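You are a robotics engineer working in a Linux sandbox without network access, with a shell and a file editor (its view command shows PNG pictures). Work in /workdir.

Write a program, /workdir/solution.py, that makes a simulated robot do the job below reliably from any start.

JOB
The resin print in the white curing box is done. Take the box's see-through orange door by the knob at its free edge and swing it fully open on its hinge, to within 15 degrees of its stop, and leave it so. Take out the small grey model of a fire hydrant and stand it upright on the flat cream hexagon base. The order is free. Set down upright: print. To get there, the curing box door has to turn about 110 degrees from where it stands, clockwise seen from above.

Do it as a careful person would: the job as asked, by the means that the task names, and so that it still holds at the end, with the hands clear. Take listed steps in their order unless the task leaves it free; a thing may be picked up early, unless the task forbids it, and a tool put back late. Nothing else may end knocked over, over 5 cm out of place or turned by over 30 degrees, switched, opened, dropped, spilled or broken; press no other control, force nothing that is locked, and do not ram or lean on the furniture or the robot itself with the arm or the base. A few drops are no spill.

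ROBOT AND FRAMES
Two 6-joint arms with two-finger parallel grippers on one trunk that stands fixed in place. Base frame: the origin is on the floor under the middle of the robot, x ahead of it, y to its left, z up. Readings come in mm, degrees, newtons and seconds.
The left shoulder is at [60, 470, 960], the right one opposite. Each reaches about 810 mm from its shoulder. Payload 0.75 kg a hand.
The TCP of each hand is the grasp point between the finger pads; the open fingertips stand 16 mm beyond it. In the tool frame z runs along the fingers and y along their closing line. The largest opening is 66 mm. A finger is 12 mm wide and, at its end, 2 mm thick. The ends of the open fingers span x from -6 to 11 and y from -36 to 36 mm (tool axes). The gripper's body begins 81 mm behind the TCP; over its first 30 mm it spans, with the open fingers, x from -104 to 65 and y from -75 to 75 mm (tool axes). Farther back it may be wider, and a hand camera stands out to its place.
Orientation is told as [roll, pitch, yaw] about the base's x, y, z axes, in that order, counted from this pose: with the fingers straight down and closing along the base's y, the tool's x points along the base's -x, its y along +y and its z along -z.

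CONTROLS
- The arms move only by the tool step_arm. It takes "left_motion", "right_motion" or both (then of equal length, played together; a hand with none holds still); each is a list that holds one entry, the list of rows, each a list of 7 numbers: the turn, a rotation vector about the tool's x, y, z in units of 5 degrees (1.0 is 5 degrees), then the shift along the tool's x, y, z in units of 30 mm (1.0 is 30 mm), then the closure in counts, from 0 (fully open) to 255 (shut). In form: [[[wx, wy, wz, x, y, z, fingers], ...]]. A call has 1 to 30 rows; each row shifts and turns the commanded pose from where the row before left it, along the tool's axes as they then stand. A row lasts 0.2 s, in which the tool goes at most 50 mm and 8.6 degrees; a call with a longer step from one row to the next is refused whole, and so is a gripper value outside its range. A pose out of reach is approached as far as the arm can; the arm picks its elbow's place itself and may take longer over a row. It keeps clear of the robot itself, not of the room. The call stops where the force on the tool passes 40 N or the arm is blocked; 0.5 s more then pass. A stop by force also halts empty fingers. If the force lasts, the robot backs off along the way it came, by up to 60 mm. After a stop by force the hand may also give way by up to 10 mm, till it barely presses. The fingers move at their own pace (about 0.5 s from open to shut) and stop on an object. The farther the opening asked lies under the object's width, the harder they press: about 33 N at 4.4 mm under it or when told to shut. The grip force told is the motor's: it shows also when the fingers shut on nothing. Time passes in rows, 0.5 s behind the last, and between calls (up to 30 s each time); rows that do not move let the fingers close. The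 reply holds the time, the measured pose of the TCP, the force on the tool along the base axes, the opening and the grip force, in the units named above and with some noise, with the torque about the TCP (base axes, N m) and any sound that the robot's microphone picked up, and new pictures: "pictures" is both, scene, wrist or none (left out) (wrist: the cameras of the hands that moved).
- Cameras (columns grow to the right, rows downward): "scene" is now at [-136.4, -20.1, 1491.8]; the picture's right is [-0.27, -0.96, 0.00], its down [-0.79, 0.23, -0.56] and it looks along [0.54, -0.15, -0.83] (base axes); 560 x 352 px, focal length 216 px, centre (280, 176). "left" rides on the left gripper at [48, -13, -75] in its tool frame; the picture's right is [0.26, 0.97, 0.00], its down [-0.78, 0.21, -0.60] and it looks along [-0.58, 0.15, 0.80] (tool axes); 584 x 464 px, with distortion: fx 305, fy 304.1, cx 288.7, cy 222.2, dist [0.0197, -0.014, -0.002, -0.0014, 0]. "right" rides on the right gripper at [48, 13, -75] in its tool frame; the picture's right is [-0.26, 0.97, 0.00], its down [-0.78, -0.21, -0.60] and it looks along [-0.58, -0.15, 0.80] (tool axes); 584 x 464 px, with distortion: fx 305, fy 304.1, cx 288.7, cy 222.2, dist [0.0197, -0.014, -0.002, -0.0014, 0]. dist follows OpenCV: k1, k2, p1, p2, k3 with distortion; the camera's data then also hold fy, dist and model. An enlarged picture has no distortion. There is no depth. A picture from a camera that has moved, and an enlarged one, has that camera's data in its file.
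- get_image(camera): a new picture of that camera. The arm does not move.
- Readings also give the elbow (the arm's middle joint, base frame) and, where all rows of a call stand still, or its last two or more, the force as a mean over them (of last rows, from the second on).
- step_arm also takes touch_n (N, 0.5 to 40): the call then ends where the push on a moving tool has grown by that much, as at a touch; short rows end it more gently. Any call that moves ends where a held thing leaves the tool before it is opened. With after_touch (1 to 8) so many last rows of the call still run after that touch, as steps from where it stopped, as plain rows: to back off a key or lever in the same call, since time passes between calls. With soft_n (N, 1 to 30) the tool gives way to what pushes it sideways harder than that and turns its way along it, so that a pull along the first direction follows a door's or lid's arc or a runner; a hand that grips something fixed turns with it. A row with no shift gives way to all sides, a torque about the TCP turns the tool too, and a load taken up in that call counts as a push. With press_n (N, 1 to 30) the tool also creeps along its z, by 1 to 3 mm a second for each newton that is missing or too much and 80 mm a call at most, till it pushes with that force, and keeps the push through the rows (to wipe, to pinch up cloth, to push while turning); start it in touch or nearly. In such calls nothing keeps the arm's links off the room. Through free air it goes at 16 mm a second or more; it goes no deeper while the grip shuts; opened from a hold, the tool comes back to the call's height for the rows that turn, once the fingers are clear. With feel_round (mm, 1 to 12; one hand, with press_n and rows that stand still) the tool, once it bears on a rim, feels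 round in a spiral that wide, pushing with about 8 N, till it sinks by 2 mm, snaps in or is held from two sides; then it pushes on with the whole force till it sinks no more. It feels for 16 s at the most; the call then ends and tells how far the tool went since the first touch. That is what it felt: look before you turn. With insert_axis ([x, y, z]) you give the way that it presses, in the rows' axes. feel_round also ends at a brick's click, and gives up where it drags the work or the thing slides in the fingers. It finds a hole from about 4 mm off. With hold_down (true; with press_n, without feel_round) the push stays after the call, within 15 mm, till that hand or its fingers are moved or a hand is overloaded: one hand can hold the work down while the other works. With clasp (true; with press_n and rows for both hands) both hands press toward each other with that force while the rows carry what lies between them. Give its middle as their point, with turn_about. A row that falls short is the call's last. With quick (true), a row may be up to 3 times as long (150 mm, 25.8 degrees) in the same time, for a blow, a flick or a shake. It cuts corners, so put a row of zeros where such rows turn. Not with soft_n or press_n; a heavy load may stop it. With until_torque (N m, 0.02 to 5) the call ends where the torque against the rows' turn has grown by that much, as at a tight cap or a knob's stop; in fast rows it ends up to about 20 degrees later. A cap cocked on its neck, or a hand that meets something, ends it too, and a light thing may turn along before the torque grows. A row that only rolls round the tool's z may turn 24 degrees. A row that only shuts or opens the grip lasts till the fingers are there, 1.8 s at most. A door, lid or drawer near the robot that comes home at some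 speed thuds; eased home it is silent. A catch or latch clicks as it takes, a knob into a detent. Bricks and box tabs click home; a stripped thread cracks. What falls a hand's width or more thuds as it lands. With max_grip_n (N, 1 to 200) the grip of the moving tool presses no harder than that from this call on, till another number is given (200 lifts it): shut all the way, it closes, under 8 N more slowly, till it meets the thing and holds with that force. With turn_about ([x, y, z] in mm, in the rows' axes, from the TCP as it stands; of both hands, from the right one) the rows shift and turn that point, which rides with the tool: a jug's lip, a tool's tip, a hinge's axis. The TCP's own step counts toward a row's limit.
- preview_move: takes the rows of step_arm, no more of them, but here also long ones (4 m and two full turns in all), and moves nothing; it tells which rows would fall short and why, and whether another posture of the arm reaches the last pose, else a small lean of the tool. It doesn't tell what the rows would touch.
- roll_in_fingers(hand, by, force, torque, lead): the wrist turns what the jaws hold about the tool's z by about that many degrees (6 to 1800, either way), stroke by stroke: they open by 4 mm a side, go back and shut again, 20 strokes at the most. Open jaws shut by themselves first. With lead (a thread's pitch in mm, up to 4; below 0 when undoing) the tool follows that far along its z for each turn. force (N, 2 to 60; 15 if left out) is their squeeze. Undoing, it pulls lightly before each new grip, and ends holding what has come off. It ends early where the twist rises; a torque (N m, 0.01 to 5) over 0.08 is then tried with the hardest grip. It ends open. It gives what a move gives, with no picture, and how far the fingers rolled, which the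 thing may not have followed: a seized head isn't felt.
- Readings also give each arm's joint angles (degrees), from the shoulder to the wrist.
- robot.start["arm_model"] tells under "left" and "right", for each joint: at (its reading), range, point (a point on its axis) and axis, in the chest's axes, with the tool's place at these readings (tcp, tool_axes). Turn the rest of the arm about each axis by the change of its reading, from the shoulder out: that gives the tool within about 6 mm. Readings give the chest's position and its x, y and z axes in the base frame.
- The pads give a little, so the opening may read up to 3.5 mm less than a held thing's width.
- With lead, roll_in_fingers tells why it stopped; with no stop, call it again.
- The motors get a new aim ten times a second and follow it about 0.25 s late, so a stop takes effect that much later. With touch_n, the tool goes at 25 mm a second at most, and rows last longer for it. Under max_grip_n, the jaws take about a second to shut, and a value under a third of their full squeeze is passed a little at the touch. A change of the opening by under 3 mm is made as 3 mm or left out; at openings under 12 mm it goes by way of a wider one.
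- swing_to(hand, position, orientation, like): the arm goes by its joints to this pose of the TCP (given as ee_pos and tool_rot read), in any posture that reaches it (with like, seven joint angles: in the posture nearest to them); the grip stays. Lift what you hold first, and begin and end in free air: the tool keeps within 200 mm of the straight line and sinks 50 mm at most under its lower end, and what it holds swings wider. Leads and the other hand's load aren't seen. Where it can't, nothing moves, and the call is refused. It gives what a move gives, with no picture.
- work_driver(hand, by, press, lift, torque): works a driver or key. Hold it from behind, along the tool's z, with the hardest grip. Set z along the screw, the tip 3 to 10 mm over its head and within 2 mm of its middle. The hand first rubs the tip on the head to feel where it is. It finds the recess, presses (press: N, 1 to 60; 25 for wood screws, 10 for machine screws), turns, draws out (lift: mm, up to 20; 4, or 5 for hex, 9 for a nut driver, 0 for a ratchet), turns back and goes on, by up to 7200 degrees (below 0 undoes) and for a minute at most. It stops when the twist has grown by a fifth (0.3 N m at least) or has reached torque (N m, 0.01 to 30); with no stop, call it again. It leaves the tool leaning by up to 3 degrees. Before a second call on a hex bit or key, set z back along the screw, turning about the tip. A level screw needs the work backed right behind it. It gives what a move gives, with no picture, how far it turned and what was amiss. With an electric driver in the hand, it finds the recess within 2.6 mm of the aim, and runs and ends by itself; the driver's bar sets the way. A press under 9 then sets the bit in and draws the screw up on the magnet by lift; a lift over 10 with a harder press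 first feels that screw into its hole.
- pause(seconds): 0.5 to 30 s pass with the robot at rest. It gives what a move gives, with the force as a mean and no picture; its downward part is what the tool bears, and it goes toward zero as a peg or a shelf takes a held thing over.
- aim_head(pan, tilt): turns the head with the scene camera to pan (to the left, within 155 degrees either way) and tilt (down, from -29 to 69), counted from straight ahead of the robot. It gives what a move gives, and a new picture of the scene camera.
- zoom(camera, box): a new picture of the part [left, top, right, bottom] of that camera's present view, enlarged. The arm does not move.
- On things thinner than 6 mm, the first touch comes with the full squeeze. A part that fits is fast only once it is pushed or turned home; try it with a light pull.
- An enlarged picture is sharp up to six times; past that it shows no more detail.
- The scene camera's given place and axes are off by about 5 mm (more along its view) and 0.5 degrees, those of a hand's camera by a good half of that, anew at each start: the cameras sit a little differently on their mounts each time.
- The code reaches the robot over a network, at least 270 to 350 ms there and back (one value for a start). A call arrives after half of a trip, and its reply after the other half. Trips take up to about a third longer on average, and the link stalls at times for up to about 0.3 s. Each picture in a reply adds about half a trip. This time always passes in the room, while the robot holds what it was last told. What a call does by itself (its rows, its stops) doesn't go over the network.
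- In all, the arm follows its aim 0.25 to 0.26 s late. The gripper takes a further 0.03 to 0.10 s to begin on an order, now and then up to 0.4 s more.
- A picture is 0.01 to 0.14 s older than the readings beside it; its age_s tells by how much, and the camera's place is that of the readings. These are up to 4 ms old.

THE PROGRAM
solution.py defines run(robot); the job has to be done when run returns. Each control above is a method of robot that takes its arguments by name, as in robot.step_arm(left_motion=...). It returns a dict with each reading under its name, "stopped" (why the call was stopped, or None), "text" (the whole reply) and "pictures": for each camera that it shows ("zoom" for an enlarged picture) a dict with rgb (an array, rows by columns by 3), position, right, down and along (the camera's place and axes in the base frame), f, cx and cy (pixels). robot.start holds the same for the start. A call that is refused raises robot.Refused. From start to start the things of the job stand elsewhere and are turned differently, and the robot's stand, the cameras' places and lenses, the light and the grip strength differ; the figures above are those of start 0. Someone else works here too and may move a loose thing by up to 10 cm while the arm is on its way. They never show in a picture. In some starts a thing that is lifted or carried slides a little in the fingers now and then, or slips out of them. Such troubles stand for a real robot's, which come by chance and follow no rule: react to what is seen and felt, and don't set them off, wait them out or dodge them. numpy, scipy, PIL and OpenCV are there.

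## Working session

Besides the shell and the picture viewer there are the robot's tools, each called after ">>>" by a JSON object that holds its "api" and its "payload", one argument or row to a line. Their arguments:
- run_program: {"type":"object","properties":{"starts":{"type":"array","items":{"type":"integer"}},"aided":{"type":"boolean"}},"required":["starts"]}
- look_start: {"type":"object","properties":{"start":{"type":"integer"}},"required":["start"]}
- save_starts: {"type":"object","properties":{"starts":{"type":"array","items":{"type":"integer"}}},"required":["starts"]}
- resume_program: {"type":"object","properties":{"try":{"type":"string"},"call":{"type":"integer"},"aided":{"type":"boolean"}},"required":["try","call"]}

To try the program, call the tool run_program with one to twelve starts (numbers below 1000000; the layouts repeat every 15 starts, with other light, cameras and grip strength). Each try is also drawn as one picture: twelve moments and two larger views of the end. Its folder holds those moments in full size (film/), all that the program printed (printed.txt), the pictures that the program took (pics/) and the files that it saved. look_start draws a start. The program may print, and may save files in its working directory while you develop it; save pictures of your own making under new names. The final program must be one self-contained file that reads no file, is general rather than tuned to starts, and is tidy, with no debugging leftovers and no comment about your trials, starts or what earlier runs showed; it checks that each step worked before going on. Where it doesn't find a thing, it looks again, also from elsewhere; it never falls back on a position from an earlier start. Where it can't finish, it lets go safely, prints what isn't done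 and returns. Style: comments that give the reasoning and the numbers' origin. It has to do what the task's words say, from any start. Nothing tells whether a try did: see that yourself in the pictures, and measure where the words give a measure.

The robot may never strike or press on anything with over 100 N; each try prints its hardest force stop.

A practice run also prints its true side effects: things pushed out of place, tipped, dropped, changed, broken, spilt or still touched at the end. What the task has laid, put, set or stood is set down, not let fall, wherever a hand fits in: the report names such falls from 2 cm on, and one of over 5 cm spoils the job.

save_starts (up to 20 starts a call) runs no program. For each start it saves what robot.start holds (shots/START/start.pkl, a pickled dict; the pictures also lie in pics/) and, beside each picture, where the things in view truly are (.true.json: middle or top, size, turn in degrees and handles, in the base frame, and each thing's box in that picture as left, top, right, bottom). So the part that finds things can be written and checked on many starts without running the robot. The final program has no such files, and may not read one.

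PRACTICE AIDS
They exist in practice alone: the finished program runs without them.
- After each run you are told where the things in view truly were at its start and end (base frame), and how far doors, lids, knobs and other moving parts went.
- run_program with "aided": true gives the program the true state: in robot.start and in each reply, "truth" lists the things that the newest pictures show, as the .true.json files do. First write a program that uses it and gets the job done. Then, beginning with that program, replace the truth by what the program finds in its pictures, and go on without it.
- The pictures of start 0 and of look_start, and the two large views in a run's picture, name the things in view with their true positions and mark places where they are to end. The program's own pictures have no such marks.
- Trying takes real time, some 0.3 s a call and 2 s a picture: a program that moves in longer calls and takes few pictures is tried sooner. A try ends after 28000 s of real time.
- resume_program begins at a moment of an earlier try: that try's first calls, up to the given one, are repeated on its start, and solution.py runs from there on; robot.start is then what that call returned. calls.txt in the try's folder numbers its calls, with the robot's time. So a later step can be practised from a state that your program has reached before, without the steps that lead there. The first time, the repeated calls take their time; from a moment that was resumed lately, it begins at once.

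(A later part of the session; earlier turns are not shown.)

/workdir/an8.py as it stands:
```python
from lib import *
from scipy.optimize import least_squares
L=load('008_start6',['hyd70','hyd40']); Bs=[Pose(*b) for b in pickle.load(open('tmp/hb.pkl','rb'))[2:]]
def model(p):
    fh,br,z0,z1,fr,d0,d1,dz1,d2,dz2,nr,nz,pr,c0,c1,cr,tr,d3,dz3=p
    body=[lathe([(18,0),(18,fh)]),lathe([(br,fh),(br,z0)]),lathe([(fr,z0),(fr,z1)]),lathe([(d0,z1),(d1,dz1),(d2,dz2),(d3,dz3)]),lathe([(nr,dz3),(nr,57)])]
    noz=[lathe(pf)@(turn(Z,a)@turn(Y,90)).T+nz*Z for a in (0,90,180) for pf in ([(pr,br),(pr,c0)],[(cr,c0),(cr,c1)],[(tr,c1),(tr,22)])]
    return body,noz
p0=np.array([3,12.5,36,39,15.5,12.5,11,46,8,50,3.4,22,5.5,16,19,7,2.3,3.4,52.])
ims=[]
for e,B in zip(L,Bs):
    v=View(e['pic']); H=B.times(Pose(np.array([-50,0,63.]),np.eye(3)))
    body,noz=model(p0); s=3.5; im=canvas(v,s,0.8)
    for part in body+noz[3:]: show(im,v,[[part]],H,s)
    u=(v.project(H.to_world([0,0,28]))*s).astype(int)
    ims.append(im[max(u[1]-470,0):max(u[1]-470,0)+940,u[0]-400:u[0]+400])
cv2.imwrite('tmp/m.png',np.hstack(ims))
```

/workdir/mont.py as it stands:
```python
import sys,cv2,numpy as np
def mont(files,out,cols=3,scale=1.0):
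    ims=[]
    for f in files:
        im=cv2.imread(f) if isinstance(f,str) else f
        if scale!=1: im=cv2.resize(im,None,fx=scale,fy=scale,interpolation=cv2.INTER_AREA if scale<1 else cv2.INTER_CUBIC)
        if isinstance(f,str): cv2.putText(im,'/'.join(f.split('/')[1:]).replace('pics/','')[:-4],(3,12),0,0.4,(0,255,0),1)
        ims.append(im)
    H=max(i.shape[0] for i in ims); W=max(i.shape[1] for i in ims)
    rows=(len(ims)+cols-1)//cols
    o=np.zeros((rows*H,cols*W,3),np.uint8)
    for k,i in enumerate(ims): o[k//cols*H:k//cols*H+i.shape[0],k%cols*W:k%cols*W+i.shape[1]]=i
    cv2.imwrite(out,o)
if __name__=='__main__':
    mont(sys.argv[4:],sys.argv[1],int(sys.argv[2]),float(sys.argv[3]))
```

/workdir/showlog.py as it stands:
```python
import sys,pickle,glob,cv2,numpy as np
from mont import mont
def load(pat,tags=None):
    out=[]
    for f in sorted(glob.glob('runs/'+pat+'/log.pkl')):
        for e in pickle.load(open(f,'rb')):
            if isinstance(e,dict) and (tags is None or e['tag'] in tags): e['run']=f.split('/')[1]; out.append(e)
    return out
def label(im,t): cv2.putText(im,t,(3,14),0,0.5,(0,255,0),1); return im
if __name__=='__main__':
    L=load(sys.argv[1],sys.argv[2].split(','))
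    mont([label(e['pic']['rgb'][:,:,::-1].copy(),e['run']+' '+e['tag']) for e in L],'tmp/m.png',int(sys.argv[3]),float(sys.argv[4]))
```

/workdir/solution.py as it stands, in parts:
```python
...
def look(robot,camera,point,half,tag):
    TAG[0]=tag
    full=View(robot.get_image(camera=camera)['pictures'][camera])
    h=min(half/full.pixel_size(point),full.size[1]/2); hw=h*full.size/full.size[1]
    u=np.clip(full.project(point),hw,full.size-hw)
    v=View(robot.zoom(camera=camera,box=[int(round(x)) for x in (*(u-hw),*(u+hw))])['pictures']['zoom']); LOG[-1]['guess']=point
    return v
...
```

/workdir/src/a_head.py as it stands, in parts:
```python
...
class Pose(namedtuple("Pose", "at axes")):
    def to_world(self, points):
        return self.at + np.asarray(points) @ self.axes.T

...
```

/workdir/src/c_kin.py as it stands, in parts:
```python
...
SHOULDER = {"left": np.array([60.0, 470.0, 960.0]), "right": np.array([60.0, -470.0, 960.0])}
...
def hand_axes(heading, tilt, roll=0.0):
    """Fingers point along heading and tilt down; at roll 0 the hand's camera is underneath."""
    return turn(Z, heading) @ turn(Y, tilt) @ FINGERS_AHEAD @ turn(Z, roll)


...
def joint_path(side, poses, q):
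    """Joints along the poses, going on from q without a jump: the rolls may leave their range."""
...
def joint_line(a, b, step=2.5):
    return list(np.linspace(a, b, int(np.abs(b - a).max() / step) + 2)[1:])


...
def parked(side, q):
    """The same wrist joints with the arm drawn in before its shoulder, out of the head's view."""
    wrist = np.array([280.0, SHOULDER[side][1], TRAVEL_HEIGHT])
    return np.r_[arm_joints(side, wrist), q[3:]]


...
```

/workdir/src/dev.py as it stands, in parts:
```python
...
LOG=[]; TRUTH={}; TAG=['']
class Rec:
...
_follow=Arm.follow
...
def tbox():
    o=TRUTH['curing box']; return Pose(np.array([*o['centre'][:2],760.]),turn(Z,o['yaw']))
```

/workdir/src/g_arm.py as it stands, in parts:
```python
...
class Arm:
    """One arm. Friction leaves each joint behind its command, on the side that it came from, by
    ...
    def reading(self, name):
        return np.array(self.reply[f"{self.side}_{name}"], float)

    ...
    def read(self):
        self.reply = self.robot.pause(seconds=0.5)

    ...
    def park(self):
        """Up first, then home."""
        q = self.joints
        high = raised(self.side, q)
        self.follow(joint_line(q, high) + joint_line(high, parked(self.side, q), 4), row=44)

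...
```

View /workdir/tmp/m.png

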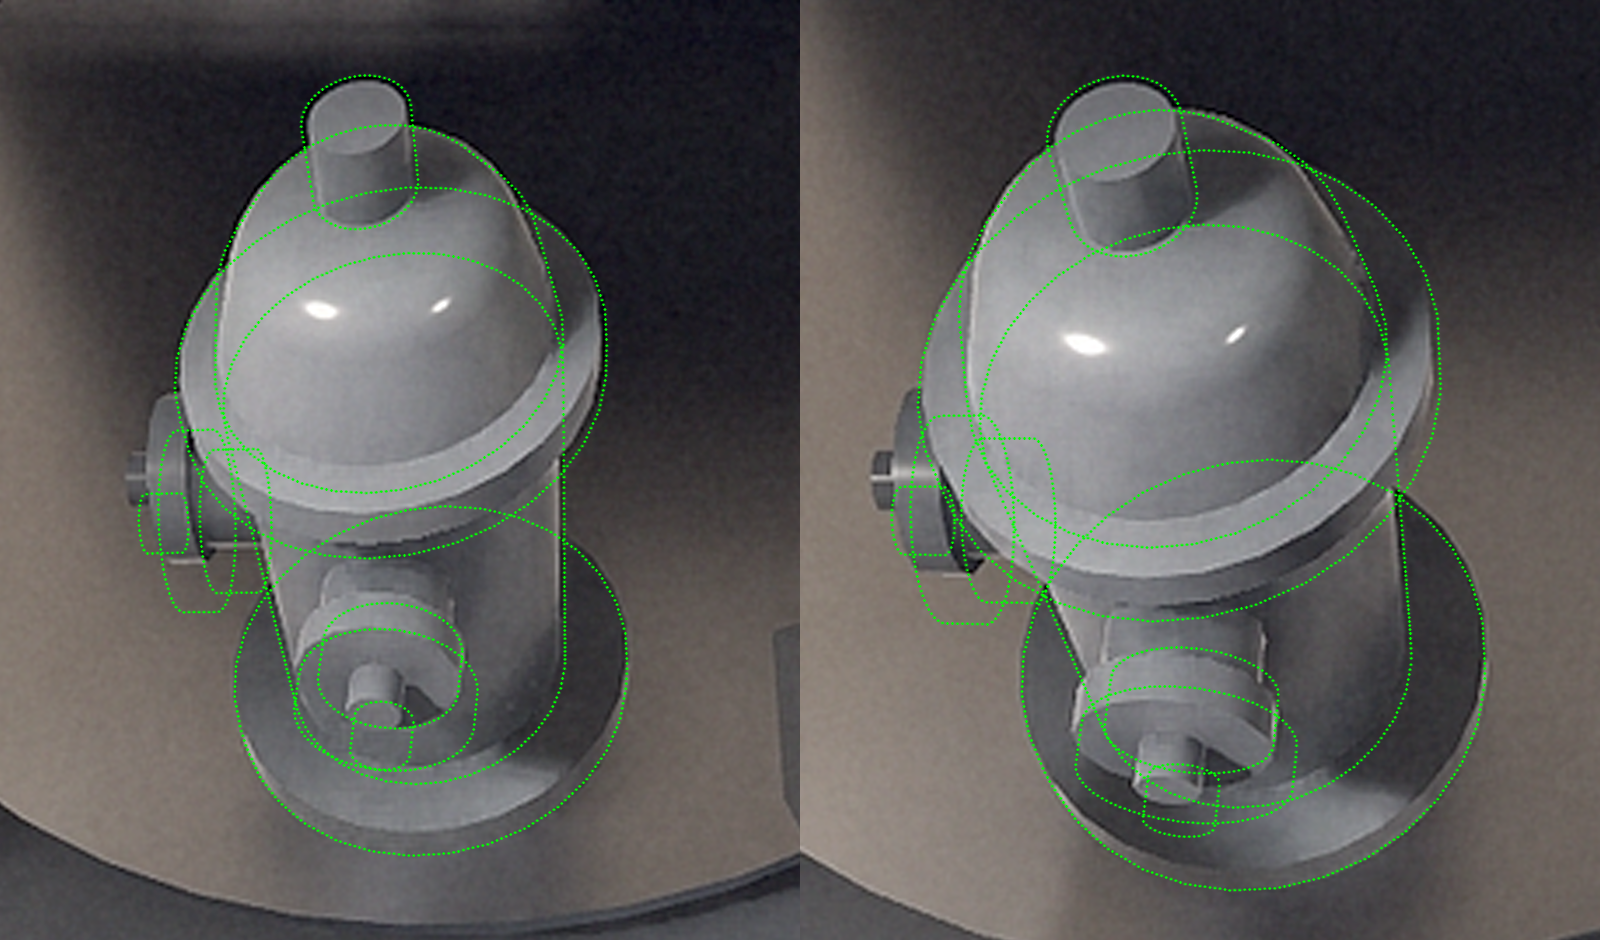

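```bash
cd /workdir; sed -i 's/^p0=.*/p0=np.array([3,12.3,37,40,15,12,10.6,46.5,7.8,50,3,26,5,16,19,6.2,2,3,52.])/' an8.py; python an8.py
```

```text
(no output)
```

View /workdir/tmp/m.png

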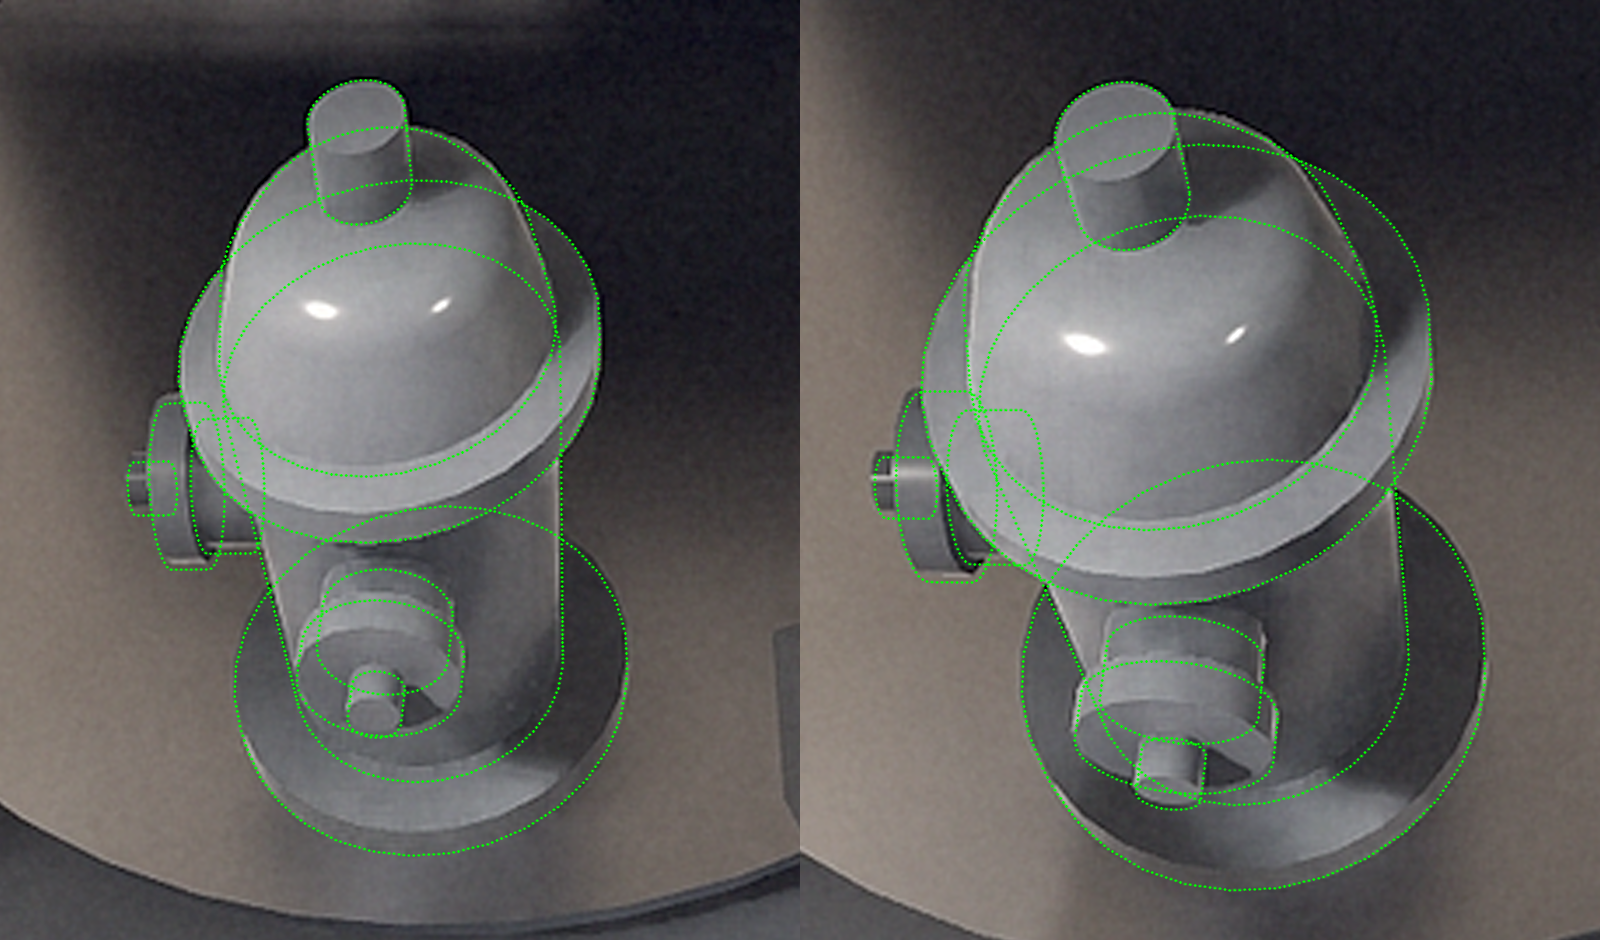

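```bash
cd /workdir; cat > src/x2.py <<'E'
def run(robot):
  robot=Rec(robot); D=[]
  try:
    arms={s:Arm(robot,s) for s in SHOULDER}
    for a in arms.values(): a.park()
    for side in ('right','left'):
      arm=arms[side]; arm.read(); sy=SHOULDER[side][1]
      for k,(r,z) in enumerate(((430,1120),(560,1080),(680,1050))):
        P=Pose(np.array([60+r,sy,z]),hand_axes(0,45,0 if k else 0))
        q=joint_path(side,[P],arm.joints)[0]
        _follow(arm,joint_line(arm.joints,q),row=44)
        for j in range(6):
          pass
        for d in ([3,3,3,3,3,3],[-3,-3,-3,-3,-3,-3],[-3,-3,3,3,-3,3],[3,3,-3,-3,3,-3],[1,-1,-1,1,1,1]):
          q0=arm.joints; _follow(arm,joint_line(q0,q0+np.array(d)*1.0,0.8))
          raw=arm.joints-joint_path(side,[arm.command],arm.joints)[0]
          D.append((side,q0,arm.joints,raw,arm.reading('wrist_force')))
          with np.printoptions(precision=2): print(side,r,'q',np.round(arm.joints),'moved',arm.joints-q0,'lag',raw)
      _follow(arm,joint_line(arm.joints,parked(side,arm.joints)),row=44)
  finally:
    pickle.dump(D,open('lag.pkl','wb'))
E
cd src; cat a_head.py b_things.py c_kin.py d_plan.py e_vis.py g_arm.py dev.py x2.py > ../solution.py
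```

```text
(no output)
```

>>> {"api": "run_program", "payload": {
  "starts": [0,1,6],
  "aided": true
}}

```text
start 0: the program ran to its end; ended at 110 s after 44 calls; force stops 0; side effects: none; picture: runs/009_start0/film.png
truly, at the start (base frame, mm): curing box door middle [473.0, -27.0, 906.0], turned to 0.0 degrees (shut 0.0, open 110.0); bare hexagon base middle [618.0, -214.0, 767.0], turned -30.0 degrees; curing box middle [544.0, 49.0, 877.0], turned 45.0 degrees
truly, at the end (base frame, mm): curing box door middle [473.0, -27.0, 906.0], turned to 0.0 degrees (shut 0.0, open 110.0); bare hexagon base middle [618.0, -214.0, 767.0], turned -30.0 degrees
truly, parts that move: curing box door turns from 0 (shut) to 110 (open) degrees: 0 at the start, 0 to 0 on the way, 0 at the end; shaker switch turns from -9 (shut) to 9 (open) degrees: -9 at the start, -9 to -9 on the way, -9 at the end; shaker cup slides from 0 (shut) to 4 (open) mm: -0 at the start, -0 to -0 on the way, -0 at the end
.19 -0.    1.1   0.49 -0.97]
right 680 q [ 3. 44. 44.  3. 56.  4.] moved [3.39 3.01 2.94 2.8  2.78 3.52] lag [-0.12 -0.04 -0.59  0.5   0.24 -0.18]
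right 680 q [ 0. 42. 40.  0. 54.  1.] moved [-3.21 -2.3  -3.41 -2.69 -2.64 -2.96] lag [-0.16  2.9  -0.25  1.01  1.06 -0.08]
right 680 q [-3. 39. 43.  3. 51.  4.] moved [-3.   -2.85  2.6   3.04 -2.86  2.88] lag [-0.16  3.05 -0.99  0.55  0.84 -0.3 ]
right 680 q [-0. 42. 40.  0. 54.  0.] moved [ 2.78  3.13 -2.68 -2.72  3.15 -3.22] lag [-0.34  0.09  0.07  0.98  0.39 -0.3 ]
right 680 q [ 1. 41. 39.  1. 55.  2.] moved [ 1.17 -1.34 -0.8   0.7   0.87  1.19] lag [-0.17  2.71  0.27  0.25  0.26 -0.1 ]
left 430 q [  4. -11. 107.  -1.  47.   6.] moved [2.86 3.4  2.87 0.87 3.24 3.85] lag [ 0.78 -0.22 -0.33 -2.43 -0.06  1.55]
left 430 q [  2. -13. 104.  -7.  44.   4.] moved [-1.96 -2.58 -3.   -5.45 -2.94 -1.76] lag [ 1.24  1.1   1.09 -2.15  0.21  1.54]
left 430 q [ -1. -16. 108.  -5.  41.   7.] moved [-3.01 -3.07  3.27  1.29 -2.89  3.55] lag [ 1.23  1.03 -0.05 -2.41  0.32  1.25]
left 430 q [  2. -14. 104. -10.  44.   5.] moved [ 3.06  2.61 -3.2  -4.57  3.15 -2.09] lag [ 0.83 -0.61  0.89 -2.27  0.08  1.61]
left 430 q [  3. -15. 103. -10.  45.   7.] moved [ 1.13 -0.9  -1.04 -0.16  0.96  1.45] lag [ 0.96  1.13  0.85 -1.86  0.05  1.15]
left 560 q [ 2. 15. 85.  1. 43.  3.] moved [2.4  3.16 2.96 1.77 2.66 3.33] lag [ 0.36 -0.37 -0.1  -1.93 -0.29  1.03]
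left 560 q [-1. 13. 82. -4. 41.  1.] moved [-2.6  -2.21 -2.99 -4.44 -2.9  -2.09] lag [ 0.99  1.92  0.93 -2.14  0.06  1.61]
left 560 q [-4.  9. 85. -2. 37.  5.] moved [-3.3  -3.45  3.32  1.56 -3.05  3.42] lag [ 0.69  1.47  0.23 -2.14  0.01  1.12]
left 560 q [-1. 12. 83. -6. 40.  2.] moved [ 3.04  2.96 -2.84 -4.1   2.92 -2.43] lag [ 0.4  -0.41  1.09 -1.8  -0.37  1.27]
left 560 q [-0. 12. 82. -6. 41.  3.] moved [ 1.1  -0.77 -0.92 -0.04  1.    1.12] lag [ 0.5   1.71  1.17 -1.74 -0.37  0.82]
left 680 q [ 3. 44. 44.  1. 57.  2.] moved [2.56 3.34 3.01 2.48 3.37 2.02] lag [ 0.06 -0.2   0.24 -1.22 -0.29 -0.28]
left 680 q [-1. 42. 40. -2. 54. -1.] moved [-3.07 -2.4  -3.71 -3.69 -2.92 -3.19] lag [ 0.62  2.31  0.77 -1.39  0.09  0.33]
left 680 q [-4. 39. 42.  0. 51.  2.] moved [-3.02 -2.68  1.98  2.31 -2.51  3.15] lag [ 0.6   2.62 -0.78 -1.39  0.57 -0.13]
left 680 q [-0. 42. 39. -3. 54. -1.] moved [ 3.15  3.03 -3.11 -3.43  3.2  -3.21] lag [ 0.21 -0.17  0.67 -1.13 -0.08  0.12]
left 680 q [ 1. 41. 38. -3. 55. -0.] moved [ 1.09 -1.16 -0.93  0.39  0.92  1.07] lag [ 0.31  2.46  0.74 -1.31 -0.17 -0.06]

start 1: the program ran to its end; ended at 109 s after 44 calls; force stops 0; side effects: none; picture: runs/009_start1/film.png
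truly, at the start (base frame, mm): curing box door middle [509.0, -63.0, 906.0], turned to 0.0 degrees (shut 0.0, open 110.0); bare hexagon base middle [725.0, -289.0, 767.0], turned -119.0 degrees; curing box middle [580.0, 14.0, 877.0], turned 45.0 degrees
truly, at the end (base frame, mm): curing box door middle [509.0, -63.0, 906.0], turned to 0.0 degrees (shut 0.0, open 110.0); bare hexagon base middle [725.0, -289.0, 767.0], turned -119.0 degrees
truly, parts that move: curing box door turns from 0 (shut) to 110 (open) degrees: 0 at the start, 0 to 0 on the way, 0 at the end; shaker switch turns from -9 (shut) to 9 (open) degrees: -9 at the start, -9 to -9 on the way, -9 at the end; shaker cup slides from 0 (shut) to 4 (open) mm: -0 at the start, -0 to -0 on the way, -0 at the end
.7   0.39  0.45  0.18 -0.49]
right 680 q [ 3. 45. 43.  3. 57.  3.] moved [3.15 2.88 2.78 2.85 2.82 3.19] lag [-0.26 -0.04 -0.87  0.3   0.27 -0.3 ]
right 680 q [ 0. 42. 41. -0. 53.  1.] moved [-2.89 -2.72 -1.86 -2.85 -3.71 -2.57] lag [-0.04  1.98  1.11  0.84 -0.06 -0.14]
right 680 q [-3. 39. 44.  3. 51.  3.] moved [-3.   -2.51  3.31  3.35 -2.15  2.58] lag [-0.04  2.47 -0.57  0.65  0.79 -0.73]
right 680 q [ 0. 42. 41.  0. 53.  0.] moved [ 2.96  2.67 -3.31 -3.11  2.6  -2.81] lag [-0.3  -0.37  0.8   0.59 -0.13  0.05]
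right 680 q [ 1. 41. 40.  1. 55.  2.] moved [ 0.95 -1.02 -1.39  0.63  1.23  1.5 ] lag [-0.35  2.45  0.41  0.29  0.1  -0.2 ]
left 430 q [  4. -11. 107.  -1.  47.   5.] moved [2.47 3.34 2.69 1.31 2.83 3.75] lag [ 0.97 -0.38  0.02 -1.99 -0.47  1.45]
left 430 q [  2. -13. 104.  -6.  44.   4.] moved [-1.92 -2.26 -3.07 -5.81 -3.16 -1.57] lag [ 1.28  1.    0.94 -2.51  0.16  1.73]
left 430 q [ -1. -16. 107.  -5.  41.   8.] moved [-2.99 -3.19  3.1   1.07 -2.79  3.91] lag [ 1.29  0.81  0.12 -2.63  0.37  1.61]
left 430 q [  2. -13. 104. -10.  44.   6.] moved [ 2.99  2.94 -3.18 -4.81  3.39 -1.61] lag [ 0.96 -0.43  0.77 -2.51 -0.08  2.09]
left 430 q [  3. -14. 103. -11.  45.   8.] moved [ 1.26 -0.89 -0.53 -1.05  0.64  2.27] lag [ 1.22  0.92  1.23 -2.75 -0.44  1.97]
left 560 q [ 1. 15. 85. -0. 44.  4.] moved [2.07 2.95 3.2  1.43 3.07 3.38] lag [ 0.29 -0.65  0.32 -2.27 -0.38  1.08]
left 560 q [-1. 12. 82. -4. 41.  1.] moved [-2.96 -2.32 -3.67 -4.17 -2.47 -2.55] lag [ 0.75  1.6   0.66 -1.87  0.47  1.15]
left 560 q [-4.  9. 84. -3. 38.  5.] moved [-2.96 -3.    2.61  1.55 -3.32  3.46] lag [ 0.79  1.6  -0.07 -2.15  0.14  1.16]
left 560 q [-1. 12. 81. -6. 41.  2.] moved [ 3.    3.2  -2.87 -3.72  3.2  -3.  ] lag [ 0.28 -0.45  0.79 -1.42 -0.17  0.7 ]
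left 560 q [-0. 12. 80. -6. 42.  3.] moved [ 1.03 -0.82 -1.07 -0.04  0.91  0.95] lag [ 0.32  1.78  0.71 -1.74 -0.27  0.65]
left 680 q [ 3. 44. 43.  1. 57.  3.] moved [2.92 2.49 3.17 1.88 2.38 2.77] lag [ 0.24 -0.2   0.09 -1.82 -0.19  0.42]
left 680 q [-0. 42. 40. -3. 54. -1.] moved [-3.11 -2.47 -2.42 -3.45 -2.63 -3.14] lag [ 0.68  2.31  0.32 -1.15  0.52  0.32]
left 680 q [-3. 39. 43. -1. 51.  2.] moved [-2.94 -3.27  3.04  1.86 -3.39  3.11] lag [ 0.74  2.05  0.13 -1.84  0.13  0.53]
left 680 q [-0. 42. 40. -4. 54. -1.] moved [ 2.98  3.01 -2.74 -3.5   3.05 -3.02] lag [ 0.21 -0.19  0.58 -1.2  -0.14  0.3 ]
left 680 q [ 1. 41. 39. -4. 55. -0.] moved [ 1.04 -0.61 -1.37  0.37  1.14  0.36] lag [ 0.25  2.44  0.22 -1.33  0.   -0.11]

start 6: the program ran to its end; ended at 109 s after 44 calls; force stops 0; side effects: none; picture: runs/009_start6/film.png
truly, at the start (base frame, mm): curing box door middle [465.0, -104.0, 906.0], turned to 0.0 degrees (shut 0.0, open 110.0); bare hexagon base middle [506.0, -349.0, 767.0], turned 138.0 degrees; curing box middle [570.0, -100.0, 877.0], turned 0.0 degrees
truly, at the end (base frame, mm): curing box door middle [465.0, -104.0, 906.0], turned to 0.0 degrees (shut 0.0, open 110.0); bare hexagon base middle [506.0, -349.0, 767.0], turned 138.0 degrees; pot lid middle [654.0, -573.0, 791.0], turned -90.0 degrees; shaker switch middle [672.0, -511.0, 791.0], turned to -9.0 degrees (shut -9.0, open 9.0); shaker cup middle [730.0, -485.0, 841.0], slid to -0.0 (shut 0.0, open 4.0); red paint pot middle [654.0, -573.0, 776.0], turned -90.0 degrees; pot lid middle [652.0, -629.0, 791.0], turned -90.0 degrees; unpainted plaque middle [665.0, -370.0, 762.0], turned -84.0 degrees
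truly, parts that move: curing box door turns from 0 (shut) to 110 (open) degrees: 0 at the start, 0 to 0 on the way, 0 at the end; shaker cup slides from 0 (shut) to 4 (open) mm: -0 at the start, -0 to -0 on the way, -0 at the end; shaker switch turns from -9 (shut) to 9 (open) degrees: -9 at the start, -9 to -9 on the way, -9 at the end; turntable switch turns from -9 (shut) to 9 (open) degrees: -9 at the start, -9 to -9 on the way, -9 at the end; turntable platter turns from 0 (shut) to 360 (open) degrees: -0 at the start, -0 to -0 on the way, -0 at the end
.73  0.51  0.73  0.19 -0.52]
right 680 q [ 3. 45. 41.  3. 57.  4.] moved [3.08 2.97 1.77 2.82 2.96 3.27] lag [-0.29  0.46 -1.47  0.52  0.59 -0.25]
right 680 q [ 0. 43. 38.  0. 55.  1.] moved [-2.92 -1.55 -3.38 -2.95 -2.28 -2.36] lag [ 0.13  3.18 -0.94  0.75  1.19  0.05]
right 680 q [-3. 40. 41.  3. 52.  5.] moved [-3.05 -3.06  2.9   2.85 -2.22  3.15] lag [ 0.08  3.12 -1.58  0.38  1.48 -0.1 ]
right 680 q [ 0. 43. 38.  0. 55.  2.] moved [ 3.13  2.84 -2.16 -2.86  2.59 -2.78] lag [-0.16  0.3  -0.1   0.84  0.19  0.27]
right 680 q [ 1. 41. 37.  2. 56.  2.] moved [ 0.68 -1.76 -1.07  1.46  1.11  0.47] lag [-0.48  2.36 -0.17  0.83  0.3  -0.63]
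left 430 q [  3. -11. 106.   4.  47.   2.] moved [2.99 2.94 2.63 3.67 3.04 3.08] lag [-0.21 -0.56 -0.24  0.37 -0.26 -0.22]
left 430 q [ -0. -13. 104.   2.  44.  -1.] moved [-2.92 -2.38 -2.74 -2.14 -3.28 -3.36] lag [-0.41  0.97  0.62  1.16  0.25 -0.77]
left 430 q [ -3. -16. 106.   6.  41.   1.] moved [-2.96 -2.89  2.92  3.56 -2.66  2.36] lag [-0.37  1.08 -0.32  0.93  0.59 -0.86]
left 430 q [ -0. -13. 104.   3.  44.  -1.] moved [ 2.77  2.96 -2.78 -2.86  3.07 -2.84] lag [-0.44 -0.59  0.84  0.84 -0.19 -0.54]
left 430 q [  0. -14. 103.   4.  45.  -1.] moved [ 0.67 -0.95 -1.14  1.31  1.02  0.48] lag [-0.77  1.13  0.69  1.01 -0.16 -1.22]
left 560 q [ 4. 15. 85.  2. 43.  4.] moved [3.61 3.2  2.7  2.56 3.12 3.49] lag [-0.16 -0.2  -0.62  0.26 -0.04 -0.21]
left 560 q [ 1. 13. 82. -0. 41.  1.] moved [-2.63 -2.19 -3.41 -2.71 -2.73 -2.96] lag [-0.    1.94  0.47  0.85  0.08 -0.49]
left 560 q [-2. 10. 85.  3. 38.  4.] moved [-3.01 -3.04  2.98  3.2  -2.65  2.63] lag [-0.01  1.9  -0.64  0.46  0.43 -0.59]
left 560 q [ 1. 13. 82. -0. 41.  1.] moved [ 2.87  2.95 -3.05 -3.05  3.2  -2.62] lag [-0.29 -0.24  0.42  0.65  0.16 -0.12]
left 560 q [ 2. 12. 81.  1. 42.  3.] moved [ 1.11 -1.07 -0.82  0.83  0.58  1.54] lag [-0.18  1.83  0.6   0.29 -0.27 -0.05]
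left 680 q [ 3. 44. 43.  3. 57.  3.] moved [3.01 2.68 3.27 2.8  2.55 3.06] lag [-0.17  0.02 -0.37  0.09  0.23  0.  ]
left 680 q [-0. 42. 39. -0. 54.  0.] moved [-3.14 -2.1  -3.39 -2.92 -2.81 -3.29] lag [-0.08  2.73 -0.82  0.73  0.62 -0.14]
left 680 q [-3. 39. 42.  4. 51.  2.] moved [-3.06 -3.26  2.75  3.79 -3.26  2.29] lag [-0.13  2.47 -0.62  0.88  0.37 -0.7 ]
left 680 q [-0. 42. 40.  0. 54. -0.] moved [ 2.9   3.01 -2.03 -3.09  2.89 -2.68] lag [-0.27  0.03  0.15  0.61  0.12  0.18]
left 680 q [ 1. 42. 38.  1. 55.  1.] moved [ 1.04 -0.43 -2.09  0.5   1.66  1.8 ] lag [-0.23  3.03 -0.94  0.2   0.78  0.1 ]
```

```bash
cd /workdir; ls shots/0 shots/0/pics; python - <<'E'
import json,glob,numpy as np
for n in [0,1,2,3,4,5,6,7,8,9,10,11,12,14]:
    T={}
    for f in glob.glob(f'shots/{n}/pics/*.true.json'):
        d=json.load(open(f)); 
        if isinstance(d,dict): d=d.get('things') or d.get('truth') or list(d.values())[0]
        for o in d: T[(o['name'],tuple(o.get('centre',o.get('top',[0]))))]=o
    print(n,'; '.join(f"{k[0]} {[int(x) for x in k[1]]} {[int(x) for x in o.get('size',[])]}" for k,o in T.items() if 'door' not in k[0] and 'key' not in k[0] and 'lid' not in k[0] and 'switch' not in k[0] and 'cup' not in k[0]))
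E
```

```text
shots/0:
pics
start.pkl

shots/0/pics:
000_left.json
000_left.png
000_left.true.json
000_right.json
000_right.png
000_right.true.json
000_scene.json
000_scene.png
000_scene.true.json
0 bare hexagon base [618, -214, 767] [84, 73, 14]; curing box [544, 49, 877] [201, 200, 235]
1 bare hexagon base [725, -289, 767] [84, 73, 14]; curing box [580, 14, 877] [201, 200, 235]
2 bare hexagon base [512, -172, 767] [84, 73, 14]; curing box [570, 0, 877] [201, 200, 235]; rough round base [660, -195, 764] [51, 51, 9]
3 bare hexagon base [660, -188, 767] [84, 73, 14]; curing box [580, 14, 877] [201, 200, 235]
4 bare hexagon base [669, -267, 767] [84, 73, 14]; curing box [509, 84, 877] [201, 200, 235]
5 bare hexagon base [624, -200, 767] [84, 73, 14]; curing box [580, 14, 877] [201, 200, 235]
6 bare hexagon base [506, -349, 767] [84, 73, 14]; curing box [570, -100, 877] [201, 200, 235]
7 bare hexagon base [702, -229, 767] [84, 73, 14]; curing box [615, 49, 877] [201, 200, 235]
8 bare hexagon base [514, -161, 767] [84, 73, 14]; curing box [544, 49, 877] [201, 200, 235]
9 bare hexagon base [622, -263, 767] [84, 73, 14]; curing box [544, 49, 877] [201, 200, 235]; curing plate [544, 49, 821] []
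10 bare hexagon base [624, -184, 767] [84, 73, 14]; curing box [544, 120, 877] [201, 200, 235]
11 bare hexagon base [602, -325, 767] [84, 73, 14]; curing box [620, -50, 877] [201, 200, 235]; rough round base [710, -245, 764] [51, 51, 9]
12 bare hexagon base [646, -168, 767] [84, 73, 14]; curing box [580, 14, 877] [201, 200, 235]
14 bare hexagon base [693, -337, 767] [84, 73, 14]; curing box [544, 49, 877] [201, 200, 235]
```

```bash
cd /workdir; python showlog.py '00[78]*' wide 2 1.6
```

```text
(no output)
```

View /workdir/tmp/m.png

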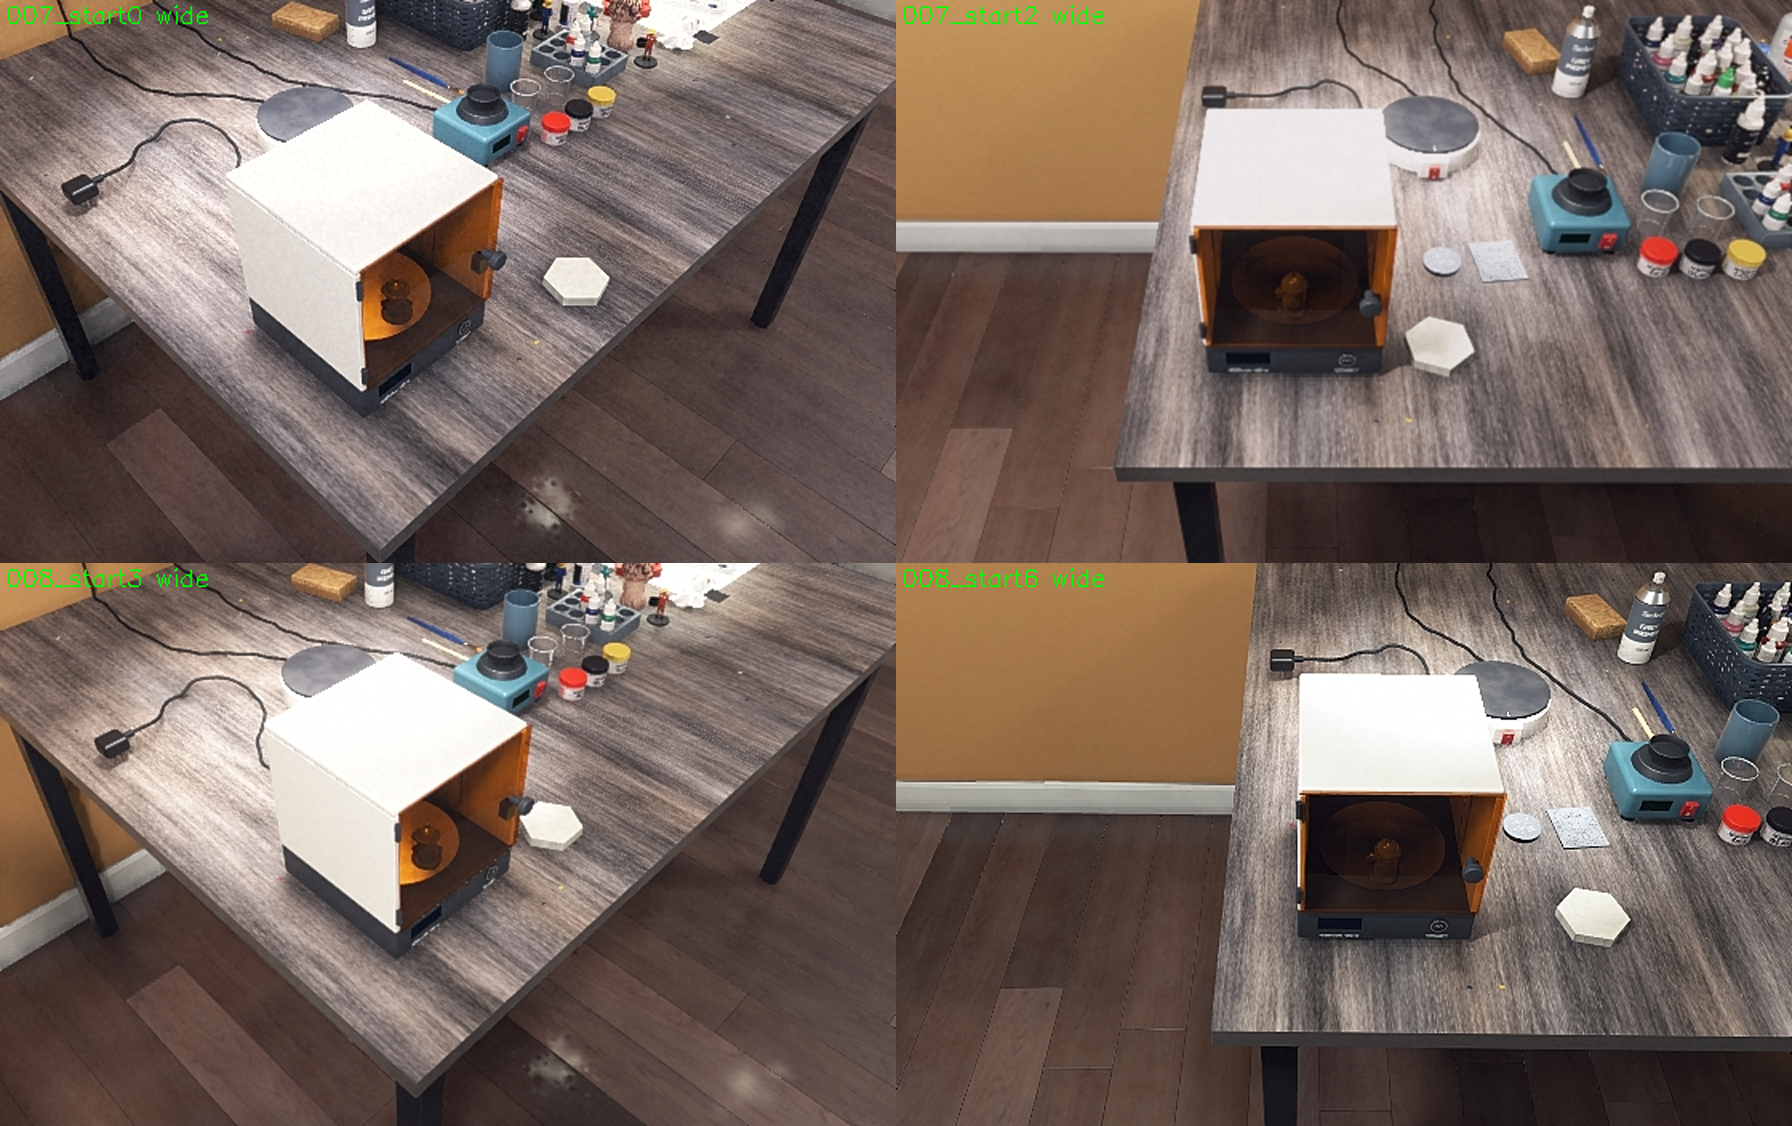

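```bash
cd /workdir; cat > src/x3.py <<'E'
def run(robot):
  robot=Rec(robot)
  try:
    arms={s:Arm(robot,s) for s in SHOULDER}
    for a in arms.values(): a.park()
    robot.aim_head(pan=0,tilt=44)
    look(robot,'scene',np.array([560,-50,830.]),330,'wide')
    box=tbox()
    look(robot,'scene',box.to_world([-70,20,120]),230,'box')
    look(robot,'scene',np.array(TRUTH['bare hexagon base']['centre']),90,'base')
  finally:
    pickle.dump(LOG,open('log.pkl','wb'))
E
cd src; cat a_head.py b_things.py c_kin.py d_plan.py e_vis.py g_arm.py dev.py x3.py | grep -v '^Arm.follow=follow' > ../solution.py
```

```text
(no output)
```

>>> {"api": "run_program", "payload": {
  "starts": [1,4,5,7,8,9,10,11,12,13,14,17],
  "aided": true
}}

```text
start 1: the program crashed; ended at 10 s after 3 calls; force stops 0; side effects: none; picture: runs/010_start1/film.png
truly, at the start (base frame, mm): curing box door middle [509.0, -63.0, 906.0], turned to 0.0 degrees (shut 0.0, open 110.0); bare hexagon base middle [725.0, -289.0, 767.0], turned -119.0 degrees; curing box middle [580.0, 14.0, 877.0], turned 45.0 degrees
truly, at the end (base frame, mm): curing box door middle [509.0, -63.0, 906.0], turned to 0.0 degrees (shut 0.0, open 110.0); bare hexagon base middle [725.0, -289.0, 767.0], turned -119.0 degrees
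truly, parts that move: curing box door turns from 0 (shut) to 110 (open) degrees: 0 at the start, 0 to 0 on the way, 0 at the end
Traceback (most recent call last):
  File "solution.py", line 565, in run
    look(robot,'scene',np.array([560,-50,830.]),330,'wide')
    ^^^^
NameError: name 'look' is not defined

start 4: the program crashed; ended at 10 s after 3 calls; force stops 0; side effects: none; picture: runs/010_start4/film.png
truly, at the start (base frame, mm): curing box door middle [438.0, 8.0, 906.0], turned to 0.0 degrees (shut 0.0, open 110.0); bare hexagon base middle [669.0, -267.0, 767.0], turned -21.0 degrees; curing box middle [509.0, 84.0, 877.0], turned 45.0 degrees; start key middle [481.0, -29.0, 793.0], slid to -0.0 (shut 0.0, open 2.0)
truly, at the end (base frame, mm): curing box door middle [438.0, 8.0, 906.0], turned to 0.0 degrees (shut 0.0, open 110.0); bare hexagon base middle [669.0, -267.0, 767.0], turned -21.0 degrees
truly, parts that move: curing box door turns from 0 (shut) to 110 (open) degrees: 0 at the start, 0 to 0 on the way, 0 at the end; start key slides from 0 (shut) to 2 (open) mm: -0 at the start, -0 to -0 on the way, -0 at the end
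Traceback (most recent call last):
  File "solution.py", line 565, in run
    look(robot,'scene',np.array([560,-50,830.]),330,'wide')
    ^^^^
NameError: name 'look' is not defined

start 5: the program crashed; ended at 9 s after 3 calls; force stops 0; side effects: none; picture: runs/010_start5/film.png
truly, at the start (base frame, mm): curing box door middle [509.0, -63.0, 906.0], turned to 0.0 degrees (shut 0.0, open 110.0); bare hexagon base middle [624.0, -200.0, 767.0], turned 117.0 degrees; curing box middle [580.0, 14.0, 877.0], turned 45.0 degrees
truly, at the end (base frame, mm): curing box door middle [509.0, -63.0, 906.0], turned to 0.0 degrees (shut 0.0, open 110.0); bare hexagon base middle [624.0, -200.0, 767.0], turned 117.0 degrees
truly, parts that move: curing box door turns from 0 (shut) to 110 (open) degrees: 0 at the start, 0 to 0 on the way, 0 at the end
Traceback (most recent call last):
  File "solution.py", line 565, in run
    look(robot,'scene',np.array([560,-50,830.]),330,'wide')
    ^^^^
NameError: name 'look' is not defined

start 7: the program crashed; ended at 10 s after 3 calls; force stops 0; side effects: none; picture: runs/010_start7/film.png
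truly, at the start (base frame, mm): curing box door middle [544.0, -27.0, 906.0], turned to 0.0 degrees (shut 0.0, open 110.0); bare hexagon base middle [702.0, -229.0, 767.0], turned -72.0 degrees; curing box middle [615.0, 49.0, 877.0], turned 45.0 degrees; start key middle [587.0, -64.0, 793.0], slid to -0.0 (shut 0.0, open 2.0)
truly, at the end (base frame, mm): curing box door middle [544.0, -27.0, 906.0], turned to 0.0 degrees (shut 0.0, open 110.0); bare hexagon base middle [702.0, -229.0, 767.0], turned -72.0 degrees
truly, parts that move: curing box door turns from 0 (shut) to 110 (open) degrees: 0 at the start, 0 to 0 on the way, 0 at the end; start key slides from 0 (shut) to 2 (open) mm: -0 at the start, -0 to -0 on the way, -0 at the end
Traceback (most recent call last):
  File "solution.py", line 565, in run
    look(robot,'scene',np.array([560,-50,830.]),330,'wide')
    ^^^^
NameError: name 'look' is not defined

start 8: the program crashed; ended at 10 s after 3 calls; force stops 0; side effects: none; picture: runs/010_start8/film.png
truly, at the start (base frame, mm): curing box door middle [473.0, -27.0, 906.0], turned to 0.0 degrees (shut 0.0, open 110.0); bare hexagon base middle [514.0, -161.0, 767.0], turned 22.0 degrees; curing box middle [544.0, 49.0, 877.0], turned 45.0 degrees
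truly, at the end (base frame, mm): curing box door middle [473.0, -27.0, 906.0], turned to 0.0 degrees (shut 0.0, open 110.0); bare hexagon base middle [514.0, -161.0, 767.0], turned 22.0 degrees
truly, parts that move: curing box door turns from 0 (shut) to 110 (open) degrees: 0 at the start, 0 to 0 on the way, 0 at the end
Traceback (most recent call last):
  File "solution.py", line 565, in run
    look(robot,'scene',np.array([560,-50,830.]),330,'wide')
    ^^^^
NameError: name 'look' is not defined

start 9: the program crashed; ended at 10 s after 3 calls; force stops 0; side effects: none; picture: runs/010_start9/film.png
truly, at the start (base frame, mm): curing box door middle [473.0, -27.0, 906.0], turned to 0.0 degrees (shut 0.0, open 110.0); bare hexagon base middle [622.0, -263.0, 767.0], turned 133.0 degrees; curing box middle [544.0, 49.0, 877.0], turned 45.0 degrees; curing plate middle [544.0, 49.0, 821.0], turned to 0.0 degrees (shut 0.0, open 360.0); start key middle [516.0, -64.0, 793.0], slid to -0.0 (shut 0.0, open 2.0)
truly, at the end (base frame, mm): curing box door middle [473.0, -27.0, 906.0], turned to 0.0 degrees (shut 0.0, open 110.0); bare hexagon base middle [622.0, -263.0, 767.0], turned 133.0 degrees
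truly, parts that move: curing box door turns from 0 (shut) to 110 (open) degrees: 0 at the start, 0 to 0 on the way, 0 at the end; curing plate turns from 0 (shut) to 360 (open) degrees: 0 at the start, 0 to 0 on the way, 0 at the end; start key slides from 0 (shut) to 2 (open) mm: -0 at the start, -0 to -0 on the way, -0 at the end
Traceback (most recent call last):
  File "solution.py", line 565, in run
    look(robot,'scene',np.array([560,-50,830.]),330,'wide')
    ^^^^
NameError: name 'look' is not defined

start 10: the program crashed; ended at 10 s after 3 calls; force stops 0; side effects: none; picture: runs/010_start10/film.png
truly, at the start (base frame, mm): curing box door middle [473.0, 43.0, 906.0], turned to 0.0 degrees (shut 0.0, open 110.0); bare hexagon base middle [624.0, -184.0, 767.0], turned 26.0 degrees; curing box middle [544.0, 120.0, 877.0], turned 45.0 degrees
truly, at the end (base frame, mm): curing box door middle [473.0, 43.0, 906.0], turned to 0.0 degrees (shut 0.0, open 110.0); bare hexagon base middle [624.0, -184.0, 767.0], turned 26.0 degrees
truly, parts that move: curing box door turns from 0 (shut) to 110 (open) degrees: 0 at the start, 0 to 0 on the way, 0 at the end
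Traceback (most recent call last):
  File "solution.py", line 565, in run
    look(robot,'scene',np.array([560,-50,830.]),330,'wide')
    ^^^^
NameError: name 'look' is not defined

start 11: the program crashed; ended at 11 s after 3 calls; force stops 0; side effects: none; picture: runs/010_start11/film.png
truly, at the start (base frame, mm): curing box door middle [515.0, -54.0, 906.0], turned to 0.0 degrees (shut 0.0, open 110.0); bare hexagon base middle [602.0, -325.0, 767.0], turned -162.0 degrees; start key middle [520.0, -110.0, 793.0], slid to -0.0 (shut 0.0, open 2.0); curing box middle [620.0, -50.0, 877.0], turned 0.0 degrees; rough round base middle [710.0, -245.0, 764.0], turned 0.0 degrees
truly, at the end (base frame, mm): curing box door middle [515.0, -54.0, 906.0], turned to 0.0 degrees (shut 0.0, open 110.0); bare hexagon base middle [602.0, -325.0, 767.0], turned -162.0 degrees
truly, parts that move: curing box door turns from 0 (shut) to 110 (open) degrees: 0 at the start, 0 to 0 on the way, 0 at the end; start key slides from 0 (shut) to 2 (open) mm: -0 at the start, -0 to -0 on the way, -0 at the end
Traceback (most recent call last):
  File "solution.py", line 565, in run
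    look(robot,'scene',np.array([560,-50,830.]),330,'wide')
    ^^^^
NameError: name 'look' is not defined

start 12: the program crashed; ended at 9 s after 3 calls; force stops 0; side effects: none; picture: runs/010_start12/film.png
truly, at the start (base frame, mm): curing box door middle [509.0, -63.0, 906.0], turned to 0.0 degrees (shut 0.0, open 110.0); bare hexagon base middle [646.0, -168.0, 767.0], turned 105.0 degrees; curing box middle [580.0, 14.0, 877.0], turned 45.0 degrees
truly, at the end (base frame, mm): curing box door middle [509.0, -63.0, 906.0], turned to 0.0 degrees (shut 0.0, open 110.0); bare hexagon base middle [646.0, -168.0, 767.0], turned 105.0 degrees
truly, parts that move: curing box door turns from 0 (shut) to 110 (open) degrees: 0 at the start, 0 to 0 on the way, 0 at the end
Traceback (most recent call last):
  File "solution.py", line 565, in run
    look(robot,'scene',np.array([560,-50,830.]),330,'wide')
    ^^^^
NameError: name 'look' is not defined

start 13: the simulator could not run this start; take another

start 14: the program crashed; ended at 10 s after 3 calls; force stops 0; side effects: none; picture: runs/010_start14/film.png
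truly, at the start (base frame, mm): curing box door middle [473.0, -27.0, 906.0], turned to 0.0 degrees (shut 0.0, open 110.0); bare hexagon base middle [693.0, -337.0, 767.0], turned -106.0 degrees; curing box middle [544.0, 49.0, 877.0], turned 45.0 degrees; start key middle [516.0, -64.0, 793.0], slid to -0.0 (shut 0.0, open 2.0)
truly, at the end (base frame, mm): curing box door middle [473.0, -27.0, 906.0], turned to 0.0 degrees (shut 0.0, open 110.0); bare hexagon base middle [693.0, -337.0, 767.0], turned -106.0 degrees
truly, parts that move: curing box door turns from 0 (shut) to 110 (open) degrees: 0 at the start, 0 to 0 on the way, 0 at the end; start key slides from 0 (shut) to 2 (open) mm: -0 at the start, -0 to -0 on the way, -0 at the end
Traceback (most recent call last):
  File "solution.py", line 565, in run
    look(robot,'scene',np.array([560,-50,830.]),330,'wide')
    ^^^^
NameError: name 'look' is not defined

start 17: the program crashed; ended at 10 s after 3 calls; force stops 0; side effects: none; picture: runs/010_start17/film.png
truly, at the start (base frame, mm): curing box door middle [465.0, -4.0, 906.0], turned to 0.0 degrees (shut 0.0, open 110.0); bare hexagon base middle [512.0, -172.0, 767.0], turned -169.0 degrees; curing box middle [570.0, 0.0, 877.0], turned 0.0 degrees; rough round base middle [660.0, -195.0, 764.0], turned 0.0 degrees; unpainted plaque middle [665.0, -270.0, 762.0], turned -84.0 degrees; shaker switch middle [672.0, -411.0, 791.0], turned to -9.0 degrees (shut -9.0, open 9.0); shaker cup middle [730.0, -385.0, 841.0], slid to -0.0 (shut 0.0, open 4.0); bell print middle [735.0, -115.0, 782.0], turned 20.0 degrees
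truly, at the end (base frame, mm): curing box door middle [465.0, -4.0, 906.0], turned to 0.0 degrees (shut 0.0, open 110.0); bare hexagon base middle [512.0, -172.0, 767.0], turned -169.0 degrees
truly, parts that move: curing box door turns from 0 (shut) to 110 (open) degrees: 0 at the start, 0 to 0 on the way, 0 at the end; shaker switch turns from -9 (shut) to 9 (open) degrees: -9 at the start, -9 to -9 on the way, -9 at the end; shaker cup slides from 0 (shut) to 4 (open) mm: -0 at the start, -0 to -0 on the way, -0 at the end
Traceback (most recent call last):
  File "solution.py", line 565, in run
    look(robot,'scene',np.array([560,-50,830.]),330,'wide')
    ^^^^
NameError: name 'look' is not defined
```

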